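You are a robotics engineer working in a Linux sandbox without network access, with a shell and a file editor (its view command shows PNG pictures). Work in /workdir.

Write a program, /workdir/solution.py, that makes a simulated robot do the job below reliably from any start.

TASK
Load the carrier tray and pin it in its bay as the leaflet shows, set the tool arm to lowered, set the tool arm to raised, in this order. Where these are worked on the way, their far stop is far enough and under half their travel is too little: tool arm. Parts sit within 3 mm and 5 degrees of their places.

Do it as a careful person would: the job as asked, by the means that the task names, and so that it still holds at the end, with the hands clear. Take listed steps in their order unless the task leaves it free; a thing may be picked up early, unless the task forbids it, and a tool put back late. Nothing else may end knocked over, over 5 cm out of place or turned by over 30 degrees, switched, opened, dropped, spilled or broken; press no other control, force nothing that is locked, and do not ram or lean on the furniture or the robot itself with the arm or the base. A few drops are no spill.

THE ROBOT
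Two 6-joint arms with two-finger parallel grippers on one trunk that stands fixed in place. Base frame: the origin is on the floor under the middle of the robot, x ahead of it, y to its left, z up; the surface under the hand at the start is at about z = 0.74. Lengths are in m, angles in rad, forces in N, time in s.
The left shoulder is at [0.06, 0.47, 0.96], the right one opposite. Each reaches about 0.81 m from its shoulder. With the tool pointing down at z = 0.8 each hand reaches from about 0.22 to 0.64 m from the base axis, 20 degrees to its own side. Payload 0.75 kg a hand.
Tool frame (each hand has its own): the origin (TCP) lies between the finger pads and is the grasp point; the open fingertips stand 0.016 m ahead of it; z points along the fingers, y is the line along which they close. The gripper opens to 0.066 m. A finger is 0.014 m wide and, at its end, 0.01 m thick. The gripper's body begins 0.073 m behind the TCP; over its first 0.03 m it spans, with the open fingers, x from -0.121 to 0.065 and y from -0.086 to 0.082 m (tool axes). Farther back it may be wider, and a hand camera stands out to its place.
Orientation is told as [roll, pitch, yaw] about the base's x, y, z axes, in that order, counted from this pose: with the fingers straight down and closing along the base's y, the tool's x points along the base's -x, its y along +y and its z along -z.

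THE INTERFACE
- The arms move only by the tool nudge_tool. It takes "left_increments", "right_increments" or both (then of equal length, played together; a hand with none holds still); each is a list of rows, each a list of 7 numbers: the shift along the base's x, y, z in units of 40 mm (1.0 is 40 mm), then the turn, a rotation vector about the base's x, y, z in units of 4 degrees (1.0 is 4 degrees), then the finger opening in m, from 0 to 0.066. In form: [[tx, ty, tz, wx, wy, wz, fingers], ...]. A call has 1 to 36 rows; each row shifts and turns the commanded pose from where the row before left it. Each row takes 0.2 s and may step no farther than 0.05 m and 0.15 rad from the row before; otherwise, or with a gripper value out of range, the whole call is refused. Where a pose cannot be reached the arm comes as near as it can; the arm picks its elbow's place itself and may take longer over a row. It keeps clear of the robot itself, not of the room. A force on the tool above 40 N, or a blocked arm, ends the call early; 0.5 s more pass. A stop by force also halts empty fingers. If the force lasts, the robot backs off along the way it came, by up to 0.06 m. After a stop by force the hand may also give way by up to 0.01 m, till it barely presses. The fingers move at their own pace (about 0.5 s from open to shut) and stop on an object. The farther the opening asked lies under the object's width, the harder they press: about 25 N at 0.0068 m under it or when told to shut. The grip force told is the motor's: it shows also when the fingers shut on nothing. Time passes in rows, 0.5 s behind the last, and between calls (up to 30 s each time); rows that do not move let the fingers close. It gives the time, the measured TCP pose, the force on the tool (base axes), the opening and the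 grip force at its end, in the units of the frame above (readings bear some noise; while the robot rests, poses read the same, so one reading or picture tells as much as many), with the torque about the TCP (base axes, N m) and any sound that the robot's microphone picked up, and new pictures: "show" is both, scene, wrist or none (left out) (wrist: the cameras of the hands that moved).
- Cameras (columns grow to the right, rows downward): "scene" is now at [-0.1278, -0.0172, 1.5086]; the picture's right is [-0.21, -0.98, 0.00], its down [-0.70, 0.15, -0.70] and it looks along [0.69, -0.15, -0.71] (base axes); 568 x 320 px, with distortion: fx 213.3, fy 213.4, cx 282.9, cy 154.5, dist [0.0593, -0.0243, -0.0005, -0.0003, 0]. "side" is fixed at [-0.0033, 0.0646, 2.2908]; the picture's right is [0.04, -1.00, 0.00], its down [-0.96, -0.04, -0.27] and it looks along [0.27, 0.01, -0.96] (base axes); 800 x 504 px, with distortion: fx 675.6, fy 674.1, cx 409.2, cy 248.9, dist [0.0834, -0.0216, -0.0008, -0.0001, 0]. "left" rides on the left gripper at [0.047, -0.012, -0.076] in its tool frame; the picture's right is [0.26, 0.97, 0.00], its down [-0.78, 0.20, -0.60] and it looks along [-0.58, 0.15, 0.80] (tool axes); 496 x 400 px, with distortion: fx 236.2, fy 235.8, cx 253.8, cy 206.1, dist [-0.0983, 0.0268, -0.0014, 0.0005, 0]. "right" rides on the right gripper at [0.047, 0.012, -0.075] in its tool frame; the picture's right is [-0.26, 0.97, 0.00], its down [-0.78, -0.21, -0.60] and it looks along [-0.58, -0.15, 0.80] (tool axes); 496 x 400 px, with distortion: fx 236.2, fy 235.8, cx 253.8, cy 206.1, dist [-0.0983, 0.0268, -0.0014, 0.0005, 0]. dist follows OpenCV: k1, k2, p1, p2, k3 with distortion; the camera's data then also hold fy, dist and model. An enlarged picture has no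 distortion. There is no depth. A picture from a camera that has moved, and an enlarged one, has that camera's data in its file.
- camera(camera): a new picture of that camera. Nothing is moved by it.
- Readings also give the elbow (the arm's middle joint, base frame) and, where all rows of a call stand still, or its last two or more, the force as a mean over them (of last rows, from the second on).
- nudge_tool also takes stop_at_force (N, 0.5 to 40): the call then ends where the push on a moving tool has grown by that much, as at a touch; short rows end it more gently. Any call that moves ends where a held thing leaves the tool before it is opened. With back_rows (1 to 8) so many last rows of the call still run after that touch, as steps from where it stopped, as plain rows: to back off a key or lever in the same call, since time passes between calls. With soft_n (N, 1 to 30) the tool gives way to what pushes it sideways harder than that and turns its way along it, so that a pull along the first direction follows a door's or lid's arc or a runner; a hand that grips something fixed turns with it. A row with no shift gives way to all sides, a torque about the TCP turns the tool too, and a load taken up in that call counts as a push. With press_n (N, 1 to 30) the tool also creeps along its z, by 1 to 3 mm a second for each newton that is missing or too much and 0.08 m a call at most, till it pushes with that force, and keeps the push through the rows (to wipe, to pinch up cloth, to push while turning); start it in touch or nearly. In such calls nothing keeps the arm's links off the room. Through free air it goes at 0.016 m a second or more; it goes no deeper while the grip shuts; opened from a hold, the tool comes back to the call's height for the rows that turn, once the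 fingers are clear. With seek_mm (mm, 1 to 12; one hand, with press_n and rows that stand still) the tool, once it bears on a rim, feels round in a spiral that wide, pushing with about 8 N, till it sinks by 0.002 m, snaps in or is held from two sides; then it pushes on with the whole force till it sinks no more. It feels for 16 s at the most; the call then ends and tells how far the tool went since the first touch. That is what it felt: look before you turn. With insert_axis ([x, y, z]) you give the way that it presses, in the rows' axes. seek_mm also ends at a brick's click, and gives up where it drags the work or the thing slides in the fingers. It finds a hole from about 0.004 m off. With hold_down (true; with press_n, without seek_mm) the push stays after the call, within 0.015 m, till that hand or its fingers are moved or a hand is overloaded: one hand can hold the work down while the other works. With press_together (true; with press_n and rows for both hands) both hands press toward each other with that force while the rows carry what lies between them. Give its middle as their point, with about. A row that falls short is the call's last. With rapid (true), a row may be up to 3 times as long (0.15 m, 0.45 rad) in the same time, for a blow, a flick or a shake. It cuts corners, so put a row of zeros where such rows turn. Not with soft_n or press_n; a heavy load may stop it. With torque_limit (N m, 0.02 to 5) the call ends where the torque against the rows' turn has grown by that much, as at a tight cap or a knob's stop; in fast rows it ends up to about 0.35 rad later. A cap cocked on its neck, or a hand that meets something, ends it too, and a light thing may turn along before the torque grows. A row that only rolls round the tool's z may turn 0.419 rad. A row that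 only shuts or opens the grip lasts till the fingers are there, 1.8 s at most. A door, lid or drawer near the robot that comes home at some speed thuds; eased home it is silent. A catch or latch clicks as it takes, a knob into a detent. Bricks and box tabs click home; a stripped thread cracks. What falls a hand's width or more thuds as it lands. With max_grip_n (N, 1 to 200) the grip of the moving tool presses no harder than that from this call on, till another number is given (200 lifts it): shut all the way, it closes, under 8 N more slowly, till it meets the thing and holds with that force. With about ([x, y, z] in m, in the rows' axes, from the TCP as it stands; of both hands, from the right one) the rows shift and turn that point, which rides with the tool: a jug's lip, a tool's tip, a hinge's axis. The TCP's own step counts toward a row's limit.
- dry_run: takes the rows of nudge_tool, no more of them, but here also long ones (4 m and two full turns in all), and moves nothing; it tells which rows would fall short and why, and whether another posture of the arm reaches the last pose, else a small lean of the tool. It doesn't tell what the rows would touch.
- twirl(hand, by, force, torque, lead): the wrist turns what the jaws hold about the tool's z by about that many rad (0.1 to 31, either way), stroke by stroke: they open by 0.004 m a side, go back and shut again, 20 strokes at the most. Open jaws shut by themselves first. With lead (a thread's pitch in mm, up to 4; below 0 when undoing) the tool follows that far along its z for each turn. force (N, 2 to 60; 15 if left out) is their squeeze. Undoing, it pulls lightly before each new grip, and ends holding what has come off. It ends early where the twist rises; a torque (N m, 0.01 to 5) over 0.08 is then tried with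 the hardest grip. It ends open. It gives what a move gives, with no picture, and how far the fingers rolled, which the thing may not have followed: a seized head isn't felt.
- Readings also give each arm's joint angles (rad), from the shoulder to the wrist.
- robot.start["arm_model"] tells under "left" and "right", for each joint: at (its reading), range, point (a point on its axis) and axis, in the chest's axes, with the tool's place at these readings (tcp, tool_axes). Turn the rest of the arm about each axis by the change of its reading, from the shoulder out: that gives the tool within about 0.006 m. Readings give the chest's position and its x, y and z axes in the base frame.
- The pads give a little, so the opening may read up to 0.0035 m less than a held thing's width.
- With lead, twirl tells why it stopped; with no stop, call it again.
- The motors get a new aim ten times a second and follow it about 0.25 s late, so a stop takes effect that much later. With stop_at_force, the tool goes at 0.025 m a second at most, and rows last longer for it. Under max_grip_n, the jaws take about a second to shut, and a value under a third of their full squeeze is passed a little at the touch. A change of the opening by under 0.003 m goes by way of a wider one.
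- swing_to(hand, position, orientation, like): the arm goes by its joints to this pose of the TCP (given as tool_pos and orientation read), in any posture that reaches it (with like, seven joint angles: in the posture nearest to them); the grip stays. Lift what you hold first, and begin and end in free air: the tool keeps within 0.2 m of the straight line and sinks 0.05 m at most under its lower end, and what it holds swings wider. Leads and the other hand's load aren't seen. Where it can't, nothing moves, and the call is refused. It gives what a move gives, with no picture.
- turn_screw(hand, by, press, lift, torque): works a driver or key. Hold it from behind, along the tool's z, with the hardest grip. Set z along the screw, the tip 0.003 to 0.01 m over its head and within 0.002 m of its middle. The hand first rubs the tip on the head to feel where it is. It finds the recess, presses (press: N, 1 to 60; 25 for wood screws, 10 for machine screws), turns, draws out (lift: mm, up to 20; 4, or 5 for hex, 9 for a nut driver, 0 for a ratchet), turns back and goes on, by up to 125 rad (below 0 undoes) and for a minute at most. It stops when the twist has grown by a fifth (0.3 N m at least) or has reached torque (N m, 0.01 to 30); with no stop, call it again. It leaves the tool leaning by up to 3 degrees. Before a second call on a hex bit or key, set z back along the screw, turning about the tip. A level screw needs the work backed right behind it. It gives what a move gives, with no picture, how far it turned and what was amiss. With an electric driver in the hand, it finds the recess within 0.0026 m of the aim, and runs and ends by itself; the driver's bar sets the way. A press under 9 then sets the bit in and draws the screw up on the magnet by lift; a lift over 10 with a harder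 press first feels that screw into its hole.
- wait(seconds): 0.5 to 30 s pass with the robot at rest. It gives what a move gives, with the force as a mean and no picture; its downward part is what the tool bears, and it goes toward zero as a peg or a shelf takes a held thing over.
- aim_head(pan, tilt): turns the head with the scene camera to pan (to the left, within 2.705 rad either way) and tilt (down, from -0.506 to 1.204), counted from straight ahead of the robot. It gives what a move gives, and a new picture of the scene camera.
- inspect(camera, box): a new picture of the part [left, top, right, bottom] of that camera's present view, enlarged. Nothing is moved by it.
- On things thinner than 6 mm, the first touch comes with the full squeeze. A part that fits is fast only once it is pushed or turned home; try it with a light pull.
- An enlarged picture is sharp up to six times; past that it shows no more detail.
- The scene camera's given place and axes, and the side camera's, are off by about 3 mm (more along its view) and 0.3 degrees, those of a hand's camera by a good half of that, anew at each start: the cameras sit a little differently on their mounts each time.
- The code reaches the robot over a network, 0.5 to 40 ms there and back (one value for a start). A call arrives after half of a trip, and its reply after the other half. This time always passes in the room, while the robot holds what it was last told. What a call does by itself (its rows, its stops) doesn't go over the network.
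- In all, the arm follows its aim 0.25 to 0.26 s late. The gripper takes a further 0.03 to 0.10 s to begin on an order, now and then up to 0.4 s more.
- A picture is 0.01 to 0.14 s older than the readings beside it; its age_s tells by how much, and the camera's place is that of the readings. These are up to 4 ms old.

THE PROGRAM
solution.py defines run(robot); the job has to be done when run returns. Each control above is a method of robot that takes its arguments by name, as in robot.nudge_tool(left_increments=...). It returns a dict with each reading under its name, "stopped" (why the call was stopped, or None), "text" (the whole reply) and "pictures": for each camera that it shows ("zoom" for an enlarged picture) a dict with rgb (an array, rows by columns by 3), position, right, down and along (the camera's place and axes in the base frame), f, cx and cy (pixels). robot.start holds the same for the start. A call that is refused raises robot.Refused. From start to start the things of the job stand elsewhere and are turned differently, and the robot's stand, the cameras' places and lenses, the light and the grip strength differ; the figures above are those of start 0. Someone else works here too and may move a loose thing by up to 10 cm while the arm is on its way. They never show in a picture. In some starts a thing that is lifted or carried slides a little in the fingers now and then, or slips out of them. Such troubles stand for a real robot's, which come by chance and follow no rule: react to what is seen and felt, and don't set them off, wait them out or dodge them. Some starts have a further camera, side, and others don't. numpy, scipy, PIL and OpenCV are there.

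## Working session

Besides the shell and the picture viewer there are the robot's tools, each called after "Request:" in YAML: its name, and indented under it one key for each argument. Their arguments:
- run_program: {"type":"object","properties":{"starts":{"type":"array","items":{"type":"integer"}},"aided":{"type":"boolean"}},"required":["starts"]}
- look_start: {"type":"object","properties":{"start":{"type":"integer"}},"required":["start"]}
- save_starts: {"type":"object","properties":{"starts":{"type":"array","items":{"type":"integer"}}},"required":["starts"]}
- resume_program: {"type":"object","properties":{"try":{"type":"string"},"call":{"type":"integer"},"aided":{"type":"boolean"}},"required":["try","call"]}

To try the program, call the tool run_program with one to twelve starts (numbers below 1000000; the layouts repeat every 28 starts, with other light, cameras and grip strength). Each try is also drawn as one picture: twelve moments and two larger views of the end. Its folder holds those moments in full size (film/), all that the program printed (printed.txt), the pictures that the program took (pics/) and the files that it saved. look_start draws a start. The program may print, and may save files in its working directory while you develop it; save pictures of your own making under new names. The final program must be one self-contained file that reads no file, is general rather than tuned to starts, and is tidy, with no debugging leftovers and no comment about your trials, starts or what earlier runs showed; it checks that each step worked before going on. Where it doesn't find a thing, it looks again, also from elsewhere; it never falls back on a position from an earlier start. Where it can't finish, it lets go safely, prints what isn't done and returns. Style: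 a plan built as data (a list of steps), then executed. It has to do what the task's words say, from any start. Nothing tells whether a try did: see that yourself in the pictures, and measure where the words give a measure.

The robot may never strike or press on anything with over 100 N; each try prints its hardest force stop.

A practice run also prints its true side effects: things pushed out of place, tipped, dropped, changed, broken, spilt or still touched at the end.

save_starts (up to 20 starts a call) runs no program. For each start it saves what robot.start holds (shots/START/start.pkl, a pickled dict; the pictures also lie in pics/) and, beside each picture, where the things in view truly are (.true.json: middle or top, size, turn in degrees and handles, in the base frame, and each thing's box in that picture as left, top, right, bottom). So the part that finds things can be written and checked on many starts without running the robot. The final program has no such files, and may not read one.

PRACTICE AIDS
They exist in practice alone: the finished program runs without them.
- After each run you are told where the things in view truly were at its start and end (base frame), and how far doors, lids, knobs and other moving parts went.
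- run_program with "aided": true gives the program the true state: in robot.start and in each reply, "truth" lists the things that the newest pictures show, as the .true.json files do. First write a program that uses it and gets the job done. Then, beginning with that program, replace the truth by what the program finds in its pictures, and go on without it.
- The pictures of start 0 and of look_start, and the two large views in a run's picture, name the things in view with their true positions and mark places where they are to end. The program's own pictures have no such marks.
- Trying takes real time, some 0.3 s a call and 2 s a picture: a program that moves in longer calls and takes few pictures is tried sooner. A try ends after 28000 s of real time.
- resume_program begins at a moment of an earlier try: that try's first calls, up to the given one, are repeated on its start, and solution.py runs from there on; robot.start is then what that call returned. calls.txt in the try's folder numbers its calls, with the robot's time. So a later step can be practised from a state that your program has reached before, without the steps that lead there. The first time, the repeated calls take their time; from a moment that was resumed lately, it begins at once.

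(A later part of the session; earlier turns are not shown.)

```bash
cd /workdir; ls; cat mk.sh; wc -l src/*; cat src/a_head.py src/b_shapes.py
```

```text
__pycache__
coilviews.pkl
dv.py
e1.py
e2.py
e3.py
e4.py
e5.py
exp_common.py
kin.py
ld.py
lib.py
mk.sh
mont.py
o1.txt
o2.txt
o3.txt
ov.py
pics
rect.py
runs
sh.py
shapefit.py
shots
solution.py
src
start0
t1.py
t10.py
t11.py
t12.py
t13.py
t2.py
t3.py
t4.py
t5.py
t6.py
t7.py
t8.py
t9.py
trayviews.pkl
watchdog.py
#!/bin/bash
# builds lib.py from src
cat src/*.py > lib.py
   78 src/a_head.py
  186 src/b_shapes.py
  150 src/c_vision.py
  170 src/d_arm.py
  202 src/e_room.py
  786 total
"""Loads the carrier tray, pins it in its bay and works the tool arm down and up."""
import itertools
from dataclasses import dataclass, field

import cv2
import numpy as np
from scipy.optimize import least_squares
from scipy.spatial import ConvexHull
from scipy.spatial.transform import Rotation

MM = 0.001
DEG = np.pi / 180
EX, EY, EZ = np.eye(3)


class Trouble(Exception):
    """A step didn't work; the message says what was seen or felt."""


# ---------------------------------------------------------------- rigid motions

def turn(vectors):
    return Rotation.from_rotvec(vectors).as_matrix()


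def turn_of(matrix):
    return Rotation.from_matrix(matrix[:3, :3]).as_rotvec()


def pose(position=(0, 0, 0), rotation=np.eye(3)):
    out = np.zeros(np.broadcast_shapes(np.shape(position)[:-1], np.shape(rotation)[:-2]) + (4, 4))
    out[..., :3, :3], out[..., :3, 3], out[..., 3, 3] = rotation, position, 1
    return out


def shift(x=0.0, y=0.0, z=0.0):
    return pose((x, y, z))


def spin(axis, angles):
    return pose(rotation=turn(np.multiply.outer(angles, axis)))


def motion(vector):
    return pose(vector[:3], turn(vector[3:]))


def inverse(frame):
    return pose(-frame[:3, :3].T @ frame[:3, 3], frame[:3, :3].T)


def carry(frame, points):
    return np.asarray(points) @ frame[:3, :3].T + frame[:3, 3]


def unit(vectors):
    return vectors / (np.linalg.norm(vectors, axis=-1, keepdims=True) + 1e-12)


def heading(frame):
    return np.arctan2(frame[1, 0], frame[0, 0])


def lean(frame):
    return np.arccos(np.clip(frame[2, 2], -1, 1))


def apart(a, b, point=(0, 0, 0)):
    """How far a point of a thing moves between two of its poses, and the angle between them."""
    return np.linalg.norm(carry(a, point) - carry(b, point)), np.linalg.norm(turn_of(inverse(a) @ b))


def between(a, b, share):
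    return pose(a[:3, 3] + share * (b[:3, 3] - a[:3, 3]), turn(share * turn_of(b @ inverse(a))) @ a[:3, :3])


def corners(low, high):
    return np.array(list(itertools.product(*zip(low, high))), float)


# ---------------------------------------------------------------- shapes of the things

DARK, RED, BLUE, CREAM, BRIGHT, ANY = range(6)      # how the inside of an outline differs from its outside
NONE = np.zeros(3)


class Solid:
    """A convex body that hides what lies behind it."""

    def __init__(self, points, planes=None):
        self.points = np.asarray(points, float)
        self.planes = np.unique(ConvexHull(self.points).equations.round(6), axis=0) if planes is None else planes

    def at(self, frame):
        normals = self.planes[:, :3] @ frame[:3, :3].T
        return Solid(carry(frame, self.points), np.c_[normals, self.planes[:, 3] - normals @ frame[:3, 3]])

    def hides(self, points, eye):
        start = points @ self.planes[:, :3].T + self.planes[:, 3]
        end = self.planes[:, :3] @ eye + self.planes[:, 3]
        share = start / np.where(start == end, 1e-12, start - end)
        enter = np.where(start > end, share, -np.inf).max(1)
        leave = np.where(start <= end, share, np.inf).min(1)
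        return np.maximum(enter, 0) < np.minimum(leave, 1)


class Shape:
    """Points along the edges by which a thing is seen. It is built in mm and gives its outline in m."""

    def __init__(self, middle, spacing):
        self.middle, self.spacing = np.array(middle) * MM, spacing
        self.table, self.solids = np.zeros((0, 18)), []

    def edge(self, a, b, kind, out=NONE, faces=(NONE, NONE), shown=0, radius=0.0):
        """An edge that is seen where just so many of its two faces are shown to the eye."""
        a, b = np.array(a, float), np.array(b, float)
        count = max(1, round(np.linalg.norm(b - a) / self.spacing))
        rows = [np.r_[(a + share * (b - a)) * MM, unit(b - a), out, faces[0], faces[1], shown, radius * MM, kind]
                for share in (np.arange(count) + 0.5) / count]
        self.table = np.vstack([self.table] + rows)

    def rim(self, path, kind, face=EZ):
        """A line on a face, with the inside on the left of the path."""
        for a, b in zip(np.array(path, float), np.array(path[1:], float)):
            self.edge(a, b, kind, unit(np.cross(b - a, face)), (face, NONE), 1)

    def tube(self, path, radius, kind):
        for (a, b), side in itertools.product(zip(path, path[1:]), (1, -1)):
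            self.edge(a, b, kind, radius=side * radius)

    def prism(self, loop, low, high, kind, crease=None, upright=True):
        """A body between two heights, over a convex anticlockwise loop."""
        loop = np.array(loop, float)
        ring = [np.c_[loop, np.full(len(loop), z)] for z in (low, high)]
        sides = unit(np.cross(np.roll(ring[0], -1, 0) - ring[0], EZ))
        for k, side in enumerate(sides):
            after = (k + 1) % len(loop)
            self.edge(ring[0][k], ring[0][after], kind, unit(side - EZ), (side, -EZ), 1)
            self.edge(ring[1][k], ring[1][after], kind, unit(side + EZ), (side, EZ), 1)
            if crease is not None:
                self.edge(ring[1][k], ring[1][after], crease, unit(side - EZ), (side, EZ), 2)
            if upright:
                self.edge(ring[0][k], ring[1][k], kind, unit(side + sides[k - 1]), (side, sides[k - 1]), 1)
        body = np.vstack(ring)
        self.hide(body - 0.3 * np.sign(body - body.mean(0)))

    def hide(self, points):
        self.solids.append(Solid(np.asarray(points) * MM))

    def outline(self, eye):
        """The edge points that an eye sees, with each one's direction, outward direction and kind."""
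        points, along, out, first, second = self.table[:, :15].reshape(-1, 5, 3).transpose(1, 0, 2)
        shown, radius, kind = self.table[:, 15:].T
        sight = unit(eye - points)
        across = np.cross(along, sight)
        keep = ((first * sight).sum(1) > 0).astype(int) + ((second * sight).sum(1) > 0) == shown
        keep &= np.linalg.norm(across, axis=1) > 0.2
        across = unit(across) * radius[:, None]
        points, out = points + across, out + unit(across)
        for solid in self.solids:
            keep[keep] = ~solid.hides(points[keep], eye)
        return points[keep], along[keep], out[keep], kind[keep].astype(int)


def oblong(x0, x1, y0, y1):
    return [(x0, y0), (x1, y0), (x1, y1), (x0, y1)]


def circle(radius, x=0.0, y=0.0, count=20):
    return [(x + radius * np.cos(a), y + radius * np.sin(a)) for a in np.arange(count) * 2 * np.pi / count]


def closed(loop, z):
    return [(x, y, z) for x, y in list(loop) + [loop[0]]]


def coil_shape(colour, spacing, bar=(23, 3.8, 11.5), post=(19.6, 1.2, 24.0, 33.0, 39.0), ring=(50.9, 5.5, 3.3, 5.8)):
    """A coil stands on its bar, which lies along x, with the ring over the +x end."""
    shape = Shape((8, 0, 30), spacing)
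    shape.prism(oblong(-bar[0], bar[0], -bar[1], bar[1]), 0, bar[2], DARK)
    for x in (-post[0], 0, post[0]):
        shape.tube([(x, 0, bar[2] + 4), (x, 0, post[2])], post[1], ANY)
    for x in (-post[0], 0):
        shape.tube([(x, 0, post[3]), (x, 0, post[4])], post[1], ANY)
    height, bend, wire, straight = ring
    arc = [(bend * np.cos(a), bend * np.sin(a) + straight) for a in np.linspace(0, np.pi, 9)]
    loop = arc + [(-y, -z) for y, z in arc]
    path = np.array([(post[0], y, height + z) for y, z in loop + loop[:1]])
    shape.tube(path, wire, colour)
    ball = (wire - 0.5) * np.vstack([np.eye(3), -np.eye(3), unit(corners((-1, -1, -1), (1, 1, 1)))])
    for a, b in ((0, 3), (3, 5), (5, 8), (8, 9), (9, 12), (12, 14), (14, 17), (17, 18)):
        shape.hide((path[[a, b], None] + ball).reshape(-1, 3))
    return shape


def pin_shape(spacing, shaft=(3.7, 17.2), head=(9.8, 38.6, 7.7, 41.0)):
    """The pin stands on its tip."""
    shape = Shape((0, 0, 26), spacing)
    shape.tube([(0, 0, 1.5), (0, 0, shaft[1] - 1)], shaft[0], ANY)
    shape.tube([(0, 0, shaft[1] + 2), (0, 0, head[1] - 1)], head[0], RED)
    shape.prism(circle(head[0]), shaft[1] + 0.6, head[1], RED, upright=False)
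    shape.prism(circle(head[2], count=14), head[1] - 3, head[3], RED, upright=False)
    shape.prism(circle(shaft[0] - 0.3, count=8), 0.4, shaft[1] + 3, ANY, upright=False)
    shape.hide([(x, y, z) for r, z in ((head[0] - 0.3, head[1]), (head[2] - 0.3, head[3] - 0.2)) for x, y in circle(r)])
    return shape


POCKETS = [(x, y) for y in (22, -22) for x in (-61, 0, 61)]     # far row first, from the left


def tray_shape(spacing, body=(98.0, 46.3, 22.0), pocket=(24.1, 4.6), tongue=(18.3, 160.3, 8.8), knob=(8.4, 97.2, 14.3, 34.4), hole=(142.0, 4.3)):
    """The tray's origin is under the middle of its body; the tongue points along -y."""
    shape = Shape((0, -20, 15), spacing)
    shape.prism(oblong(-body[0], body[0], -body[1], body[1]), 0, body[2], CREAM, BRIGHT)
    shape.prism(oblong(-tongue[0], tongue[0], -tongue[1], -body[1] + 2), 0, tongue[2], CREAM, BRIGHT, upright=False)
    shape.prism(oblong(-knob[0], knob[0], -knob[1] - knob[2], -knob[1] + knob[2]), tongue[2], knob[3], DARK)
    shape.rim(closed(circle(hole[1], 0, -hole[0], 10), tongue[2]), DARK)
    for x, y in POCKETS:
        shape.rim(closed(oblong(x - pocket[0], x + pocket[0], y - pocket[1], y + pocket[1]), body[2]), DARK)
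    return shape


def bay_shape(spacing, plate=(119.0, -248.0, 62.0, 10.0), guide=(99.5, 113.0, 47.0, -50.0, -80.0, 106.5, 23.0), hole=(142.0, 4.6)):
    """The bay's origin is on the bench under the middle of the tray's body when home; its axes are the tray's."""
    shape = Shape((0, -90, 10), spacing)
    shape.prism(oblong(-plate[0], plate[0], plate[1], plate[2]), 0, plate[3], ANY, BRIGHT, upright=False)
    shape.rim(closed(circle(hole[1], 0, -hole[0], 10), plate[3]), DARK)
    inner, outer, back, bend, front, flare, top = guide
    loop = [(flare, front), (outer, front), (outer, back + 10), (inner, back + 10), (inner, bend)]
    shape.prism(loop, plate[3], top, DARK)
    shape.prism([(-x, y) for x, y in loop[::-1]], plate[3], top, DARK)
    shape.prism(oblong(-inner - 2, inner + 2, back, back + 10), plate[3], top, DARK)
    return shape


def head_shape(spacing, plate=(-72.0, 102.0, 36.0, 191.0, 202.5), handle=(169.5, 28.6, 198.0, 6.8)):
    """The tool arm's head with its handle, in the bay's axes, when raised."""
    shape = Shape((60, 0, 198), spacing)
    shape.prism(oblong(plate[0], plate[1], -plate[2], plate[2]), plate[3], plate[4], ANY)
    reach, half, z, radius = handle
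    shape.tube([(reach, 8 - half, z), (reach, half - 8, z)], radius, DARK)
    for y in (-half, half):
        shape.tube([(plate[1] + 4, y, z), (reach - 8, y, z)], radius, DARK)
    return shape


def leaflet_shape(spacing, card=(210.0, 306.0), body=(-185.6, 54.6, 107.2, 228.0), tongue=(-88.8, -46.5, 15.6), knob=(-77.8, -57.5, 56.8, 89.5)):
    """The printed face of the leaflet, from the middle of its lower edge."""
    shape = Shape((-40, 150, 0), spacing)
    shape.rim(closed(oblong(-card[0], card[0], 0, card[1]), 0), ANY)
    shape.rim(closed(oblong(*body), 0), CREAM)
    shape.rim(closed(oblong(*tongue, body[2]), 0)[:3], CREAM)
    shape.rim(closed(oblong(*tongue, body[2]), 0)[3:], CREAM)
    shape.rim(closed(oblong(*knob), 0), DARK)
    return shape


def rack_shape(spacing, body=(70.0, 67.8, 20.0), slot=(24.1, 4.4), pitch=(36.0, 48.0)):
    """The empty rack beside the bay, from under its middle."""
    shape = Shape((0, 0, 20), spacing)
    shape.prism(oblong(-body[0], body[0], -body[1], body[1]), 0, body[2], ANY, BRIGHT)
    for x, y in itertools.product((-pitch[0], pitch[0]), (-pitch[1], 0, pitch[1])):
        shape.rim(closed(oblong(x - slot[0], x + slot[0], y - slot[1], y + slot[1]), body[2]), DARK)
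    return shape
```

```bash
cd /workdir; cat src/c_vision.py src/d_arm.py
```

```text
# ---------------------------------------------------------------- finding shapes in pictures

@dataclass
class Match:
    frame: np.ndarray       # the thing's pose
    score: float            # the share of its visible outline that lies on edges of the picture
    seen: float             # the share of its outline that is in view
    doubt: np.ndarray       # the covariance of the pose's shift and turn


class View:
    """A picture with its camera's pose, and the solids that may stand in the way."""

    def __init__(self, picture, frame=None, solids=()):
        given = pose(picture["position"], np.array([picture["right"], picture["down"], picture["along"]]).T)
        given[:3, :3] = Rotation.from_matrix(given[:3, :3]).as_matrix()
        self.frame = given if frame is None else frame
        self.focal = np.array([picture["f"], picture.get("fy", picture["f"])])
        self.centre = np.array([picture["cx"], picture["cy"]])
        self.bend = np.array(picture.get("dist", [0, 0]))[:2]
        self.rgb, self.solids = picture["rgb"], list(solids)
        self.size = np.array(self.rgb.shape[1::-1])
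        red, green, blue = cv2.GaussianBlur(self.rgb.astype(np.float32), (0, 0), 0.7).transpose(2, 0, 1)
        total = red + green + blue + 45
        light = 0.55 * total ** 0.3
        self.layers = np.dstack([-light, 1.8 * (red - green) / total, 3.0 * (blue - green) / total,
                                 3.0 * (red - blue) / total, light, light])

    def project(self, points):
        local = carry(inverse(self.frame), points)
        flat = local[..., :2] / np.maximum(local[..., 2:], 1e-3)
        square = np.minimum((flat ** 2).sum(-1, keepdims=True), 3.0)
        return self.centre + self.focal * flat * (1 + self.bend[0] * square + self.bend[1] * square ** 2)

    def rays(self, pixels):
        flat = target = (np.asarray(pixels, float) - self.centre) / self.focal
        for _ in range(5):
            square = (flat ** 2).sum(-1, keepdims=True)
            flat = target / (1 + self.bend[0] * square + self.bend[1] * square ** 2)
        return unit(np.concatenate([flat, np.ones_like(flat[..., :1])], -1) @ self.frame[:3, :3].T)

    def on_level(self, pixels, z):
        rays = self.rays(pixels)
        return self.frame[:3, 3] + rays * (z - self.frame[2, 3]) / np.minimum(rays[..., 2:], -0.05)

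    def holds(self, pixels, margin=2):
        return ((pixels >= margin) & (pixels < self.size - 1 - margin)).all(-1)

    def outline(self, shape, frame, clip=True):
        """A shape's visible outline: points in the room, pixels, outward normals in the picture, kinds."""
        eye = self.frame[:3, 3]
        points, along, out, kinds = shape.outline(carry(inverse(frame), eye))
        points, along, out = carry(frame, points), along @ frame[:3, :3].T, out @ frame[:3, :3].T
        pixels = self.project(points)
        normals = unit(self.project(points + along * 1e-4) - pixels)[:, ::-1] * (1, -1)
        normals *= np.sign((normals * (self.project(points + out * 1e-4) - pixels)).sum(1, keepdims=True))
        keep = self.holds(pixels) if clip else np.ones(len(points), bool)
        for solid in self.solids if clip else ():
            keep[keep] = ~solid.hides(points[keep], eye)
        return points[keep], pixels[keep], normals[keep], kinds[keep]

    def edges_near(self, pixels, normals, kinds, reach):
        """The offset of the best edge along each normal, and its strength from 0 to 1."""
        steps = np.arange(-reach - 1, reach + 1.01, 0.5)
        spots = (pixels[:, None] + normals[:, None] * steps[:, None]).astype(np.float32)
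        profile = np.zeros(spots.shape[:2], np.float32)
        for kind in np.unique(kinds):
            rows = kinds == kind
            profile[rows] = cv2.remap(np.ascontiguousarray(self.layers[..., kind]), spots[rows], None,
                                      cv2.INTER_LINEAR, borderMode=cv2.BORDER_REPLICATE)
        fall = profile[:, :-2] - profile[:, 2:]
        fall = np.where((kinds == ANY)[:, None], np.abs(fall), fall)
        before, here, after = fall[:, :-2], fall[:, 1:-1], fall[:, 2:]
        steps = steps[2:-2]
        merit = np.where((here >= before) & (here > after), np.maximum(here, 0), 0) * np.exp(-0.5 * (steps / reach) ** 2)
        best, rows = merit.argmax(1), np.arange(len(pixels))
        before, here, after = before[rows, best], here[rows, best], after[rows, best]
        offsets = steps[best] + 0.25 * np.clip((after - before) / np.maximum(2 * here - before - after, 1e-6), -1, 1)
        here = np.where(merit[rows, best] > 0, here, 0)
        return offsets, here ** 2 / (here ** 2 + 0.025 ** 2)

    def sample(self, image, points):
        pixels = np.rint(self.project(points)).astype(int).clip(0, self.size - 1)
        return image[pixels[..., 1], pixels[..., 0]]

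    def stands_out(self, kind, width):
        """How much each pixel has more of this kind than what lies around it."""
        return cv2.morphologyEx(np.ascontiguousarray(self.layers[..., kind]), cv2.MORPH_TOPHAT, np.ones((width, width)))

    def slopes(self, blur):
        """The direction in which each layer rises, as complex numbers no longer than 1."""
        soft = cv2.GaussianBlur(self.layers, (0, 0), blur)
        slope = (np.gradient(soft, axis=1) + 1j * np.gradient(soft, axis=0)).astype(np.complex64)
        slope[[0, -1]] = slope[:, [0, -1]] = 0
        return slope / np.sqrt(np.abs(slope) ** 2 + (0.025 / blur) ** 2)

    def search(self, shape, attitudes, spots, blur, count=1, spacing=0.01):
        """Tries the shape in every attitude at every spot, and gives the best poses that lie apart."""
        if not len(spots):
            return []
        slopes, middle = self.slopes(blur), spots.mean(0)
        outlines = [self.outline(shape, pose(middle) @ attitude, clip=False) for attitude in attitudes]
        points, _, normals, kinds = (np.concatenate(part) for part in zip(*outlines))
        inward = (-normals[:, 0] + 1j * normals[:, 1]).astype(np.complex64)
        sizes = np.array([len(outline[0]) for outline in outlines])
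        pixels = self.project(spots)
        cells = np.unique(pixels // (0.04 * self.focal), axis=0, return_inverse=True)[1].ravel()
        merits = np.zeros((len(spots), len(attitudes)), np.float32)
        for cell in range(cells.max() + 1):
            rows = np.flatnonzero(cells == cell)
            centre = spots[rows].mean(0)
            drawn = np.rint(self.project(points - middle + centre)).astype(np.int32)
            moved = np.rint(pixels[rows] - self.project(centre)).astype(np.int32)[:, None]
            across, down = ((drawn[:, k] + moved[..., k]).clip(0, self.size[k] - 1) for k in (0, 1))
            fall = (slopes.take((down * self.size[0] + across) * slopes.shape[2] + kinds) * inward).real
            merits[rows] = np.add.reduceat(np.where(kinds == ANY, np.abs(fall) - 0.2, fall), sizes.cumsum() - sizes, 1) / sizes
        best, found = merits.max(1), []
        for _ in range(count):
            row = best.argmax()
            if best[row] > 0.1:
                found.append(pose(spots[row]) @ attitudes[merits[row].argmax()])
                best[np.linalg.norm(spots - spots[row], axis=1) < spacing] = 0
        return found

    def fit(self, shape, frame, slack, reaches=(6, 4, 3, 2, 2), prior=None, axes=None):
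        """Moves a shape onto the picture's edges. slack: how far it may be off the prior (m, rad), along the axes."""
        prior = frame if prior is None else prior
        axes = np.eye(3) if axes is None else axes
        stiffness = np.kron(np.eye(2), axes.T) / np.array(slack)[:, None]
        grain = max(1.0, self.focal[0] / 900)
        for reach in reaches:
            points, pixels, normals, kinds = self.outline(shape, frame)
            if len(points) < 8:
                return Match(frame, 0.0, 0.0, np.eye(6))
            offsets, strength = self.edges_near(pixels, normals, kinds, round(reach * grain))
            middle = carry(frame, shape.middle)
            pull = np.stack([((self.project(points + axis * 1e-5) - pixels) * normals).sum(1) / 1e-5 for axis in np.eye(3)], 1)
            rates = np.c_[pull, np.cross(points - middle, pull)]
            away = stiffness @ np.r_[middle - carry(prior, shape.middle), turn_of(frame @ inverse(prior))]
            step = np.zeros(6)
            for spread in np.array([0.8, 0.5, 0.35, 0.3]) * reach * grain:
                weights = strength / (1 + ((offsets - rates @ step) / spread) ** 2) ** 2
                doubt = np.linalg.inv((rates.T * weights) @ rates + stiffness.T @ stiffness)
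                step = doubt @ ((rates.T * weights) @ offsets - stiffness.T @ away)
            frame = pose(middle + step[:3], turn(step[3:])) @ pose(-middle) @ frame
        misses = (offsets - rates @ step) / grain
        whole = len(self.outline(shape, frame, clip=False)[0])
        return Match(frame, float(np.mean(strength * np.exp(-0.5 * misses ** 2))), len(points) / whole, doubt)


# ---------------------------------------------------------------- the arms

SHOULDER = np.array([0.06, 0.47, 0.96])
UPPER_ARM, CROOK, FOREARM, HAND = 0.30594, 0.1962, 0.3, 0.1997
LOWEST = np.array([-2.0, -1.5, 0.55, -2.97, 0.25, -2.97])       # joint ranges, short of stops and singular postures
HIGHEST = np.array([2.0, 1.15, 3.0, 2.97, 2.12, 2.97])
LEVERS = np.array([0.6, 0.6, 0.4, 0.25, 0.25, 0.13])            # how far each joint moves the hand, m per rad
POINTING_DOWN = np.diag([-1.0, 1.0, -1.0])
WIDE = 0.066
JOINT_SLOP = 0.0007


def links(side, joints):
    """The forearm's frame at the wrist and the tool's frame, for any number of postures. side is 1 on the left."""
    waist, shoulder, elbow, twist, pitch, roll = np.moveaxis(joints, -1, 0)
    base = pose(SHOULDER * (1, side, 1)) @ spin(EZ, -side * waist)
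    wrist = base @ spin(EY, shoulder + CROOK) @ shift(z=UPPER_ARM) @ spin(EY, elbow - CROOK) @ shift(z=FOREARM)
    return wrist, wrist @ spin(EZ, -side * twist) @ spin(EY, pitch) @ spin(EZ, -side * roll) @ shift(z=HAND)


def postures(side, tools):
    """The joint angles for tool frames, with the elbow up; NaN where the wrist is out of reach."""
    x, y, z = np.moveaxis(tools[..., :3, 3] - HAND * tools[..., :3, 2] - SHOULDER * (1, side, 1), -1, 0)
    out, waist = np.hypot(x, y), np.arctan2(y, x)
    cosine = (UPPER_ARM ** 2 + out ** 2 + z ** 2 - FOREARM ** 2) / (2 * UPPER_ARM * np.hypot(out, z))
    upper = np.arctan2(out, z) - np.arccos(cosine.clip(-1, 1))
    fore = np.arctan2(out - UPPER_ARM * np.sin(upper), z - UPPER_ARM * np.cos(upper)) % (2 * np.pi)
    rest = spin(EY, -fore) @ spin(EZ, -waist) @ tools
    joints = np.stack([-side * waist, upper - CROOK, fore - upper + CROOK,
                       -side * np.arctan2(rest[..., 1, 2], rest[..., 0, 2]), np.arccos(rest[..., 2, 2].clip(-1, 1)),
                       -side * np.arctan2(rest[..., 2, 1], -rest[..., 2, 0])], -1)
    return np.where(cosine[..., None] < 1, joints, np.nan)


def hand_balls(side, opening):
    """Balls (x, y, z, radius) that cover the hand, in the tool's frame."""
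    finger = [(2, 11, 5), (3, 2, 5.5), (5.5, -8, 6.5), (9, -20, 8), (12.5, -35, 11), (17, -55, 14)]
    balls = [(a * x, b * (opening / MM / 2 + radius), z, radius) for x, z, radius in finger for a in (1, -1) for b in (1, -1)]
    balls += [(x, y, -87, 22) for x in (-14, 14) for y in (-68, -41, -14, 14, 41, 68)]
    balls += [(50, -12 * side, -84, 22), (-5, 0, -118, 40), (-50, 0, -112, 26), (-92, 0, -116, 42), (0, 0, -160, 42), (0, 0, -200, 42)]
    return np.array(balls) * MM


FOREARM_BALLS = np.array([(0, 0, -back, 45) for back in (55, 110, 165, 220, 280)]) * MM


class Arm:
    """One arm. Its frames are true ones: they allow for the errors of its readings as far as these are known."""

    def __init__(self, robot, name):
        self.robot, self.name, self.side = robot, name, 1 if name == "left" else -1
        self.errors = np.zeros(15)          # of the joint readings, of the shoulder's place and of the camera's mount
        self.sag, self.drag = np.zeros(6), np.zeros(6)      # learnt additions to the way each joint trails its aim
        self.aim, self.opening = None, WIDE
        self.load, self.hold = None, None   # the thing in the fingers and its pose in the tool's frame
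        self.read(robot.start)
        self.mount = inverse(links(self.side, self.joints)[1]) @ View(robot.start["pictures"][name]).frame
        self.parked = postures(self.side, pose((0.22, 0.62 * self.side, 1.12), POINTING_DOWN))

    def read(self, reply):
        joints = np.delete(reply[f"{self.name}_joint angles"], 2)
        places = links(self.side, joints + 1e-4 * np.vstack([np.zeros(6), np.eye(6)]))[1][:, :3, 3]
        self.joints = joints + np.linalg.pinv((places[1:] - places[0]).T / 1e-4) @ (reply[f"{self.name}_tool_pos"] - places[0])
        self.gap, self.force = reply[f"{self.name}_finger_gap"], np.array(reply[f"{self.name}_wrist_force"])

    def frames(self, joints, errors=None):
        errors = self.errors if errors is None else errors
        return [pose(errors[6:9]) @ frame for frame in links(self.side, joints + errors[:6])]

    def camera(self, joints, errors):
        return self.frames(joints, errors)[1] @ self.mount @ motion(errors[9:])

    @property
    def tool(self):
        return self.frames(self.joints)[1]

    def solve(self, tools):
        joints = postures(self.side, pose(-self.errors[6:9]) @ tools) - self.errors[:6]
        return np.where(((joints > LOWEST - 0.05) & (joints < HIGHEST + 0.05)).all(-1, keepdims=True), joints, np.nan)

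    def balls(self, joints, opening, extra=()):
        """The centres and radii of the balls that cover forearm, hand and any extra ones fixed to the tool."""
        hand = np.vstack([hand_balls(self.side, opening), np.reshape(extra, (-1, 4))])
        centres = [balls[:, :3] @ np.swapaxes(frames[..., :3, :3], -1, -2) + frames[..., None, :3, 3]
                   for balls, frames in zip((FOREARM_BALLS, hand), self.frames(joints))]
        return np.concatenate(centres, -2), np.r_[FOREARM_BALLS[:, 3], hand[:, 3]]

    def look(self, solids=()):
        half = max(self.gap / MM / 2 - 0.5, 0)
        finger = np.array([(a * x, half + y, z) for x, thick, z in ((7, 11, 17), (30, 23, -50), (30, 23, -73))
                           for a in (1, -1) for y in (0, thick)]) * MM
        fingers = [Solid(finger * (1, side, 1)).at(self.tool) for side in (1, -1)]
        picture = self.robot.camera(camera=self.name)["pictures"][self.name]
        return View(picture, self.camera(self.joints, self.errors), fingers + list(solids))

    def lag(self, joints, sense):
        """How far a joint's aim has to lie from it against weight and friction, while it moves in this sense."""
        out = np.sin(joints[1] + CROOK)
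        sag = np.array([0, -0.0134 - 0.017 * out, -0.007, 0, 0.002, 0]) + self.sag
        drag = np.array([0.0025, 0.0145 + 0.009 * out, 0.01, 0.0035, 0.004, 0.004]) + self.drag
        return sag + sense * drag.clip(0.0005, 0.04)

    def swing(self, joints):
        """Goes by the joints to a posture. After that the commanded pose is known."""
        joints = joints + self.lag(joints, 0)
        aim = links(self.side, joints)[1]
        orientation = Rotation.from_matrix(aim[:3, :3] @ POINTING_DOWN).as_euler("xyz")
        self.aim = None
        self.heed(self.robot.swing_to(hand=self.name, position=aim[:3, 3].tolist(), orientation=orientation.tolist(),
                                      like=np.insert(joints, 2, 0).tolist()))
        self.aim = aim

    def heed(self, reply):
        self.read(reply)
        if reply["stopped"]:
            self.aim = None
            raise Trouble(f"the {self.name} arm was stopped: {reply['stopped']}")

    def send(self, rows):
        for first in range(0, len(rows), 36):
            self.heed(self.robot.nudge_tool(**{f"{self.name}_increments": rows[first:first + 36]}))

    def follow(self, path, learn=True):
        """Runs through postures, one a row, with each joint aimed ahead by its lag."""
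        if np.isnan(path).any():
            raise Trouble(f"the {self.name} arm can't reach there")
        if self.aim is None:
            self.swing(self.joints)
        rows, trailing, aims = [], self.joints, []
        for joints in path:
            trailing = trailing.clip(joints - JOINT_SLOP, joints + JOINT_SLOP)
            sense = (joints - trailing) / JOINT_SLOP
            aims.append(joints + self.lag(joints, sense))
        aims = [self.aim, *links(self.side, np.array(aims))[1]]
        for before, after in zip(aims, aims[1:]):
            move, twist = after[:3, 3] - before[:3, 3], turn_of(after @ inverse(before))
            parts = int(max(np.linalg.norm(move) / 0.049, np.linalg.norm(twist) / 0.147)) + 1
            rows += [[*(move / 0.04 / parts).tolist(), *(twist / (4 * DEG) / parts).tolist(), self.opening]] * parts
        self.aim = None
        self.send(rows + [[0] * 6 + [self.opening]])
        self.aim = aims[-1]
        if learn:
            miss = (path[-1] - self.joints).clip(-0.03, 0.03)
            self.sag, self.drag = self.sag + 0.35 * miss, self.drag + 0.2 * sense * miss

    def line(self, stops, pace):
        """The postures along straight lines from the tool's present pose through these, so far apart."""
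        path, start = [], self.tool
        for stop in stops:
            distance, angle = apart(start, stop)
            count = int((distance + 0.1 * angle) / pace) + 1
            path += [between(start, stop, (k + 1) / count) for k in range(count)]
            start = stop
        path = self.solve(np.array(path))
        if not np.abs(np.diff(np.vstack([self.joints, path]), axis=0)).max() < 1:
            raise Trouble(f"the {self.name} arm can't go straight there")
        return path

    def go(self, *stops, pace=0.008, within=None, learn=True):
        """Goes straight through tool poses, and corrects the last till the fingertips are within so much of it."""
        self.follow(self.line(stops, pace), learn)
        for _ in range(3 if within else 0):
            if apart(self.tool, stops[-1], (0, 0, 0.02))[0] > within:
                self.follow(self.line(stops[-1:], pace))

    def grip(self, *openings):
        self.opening = openings[-1]
        self.send([[0] * 6 + [opening] for opening in openings + openings[-1:]])
```

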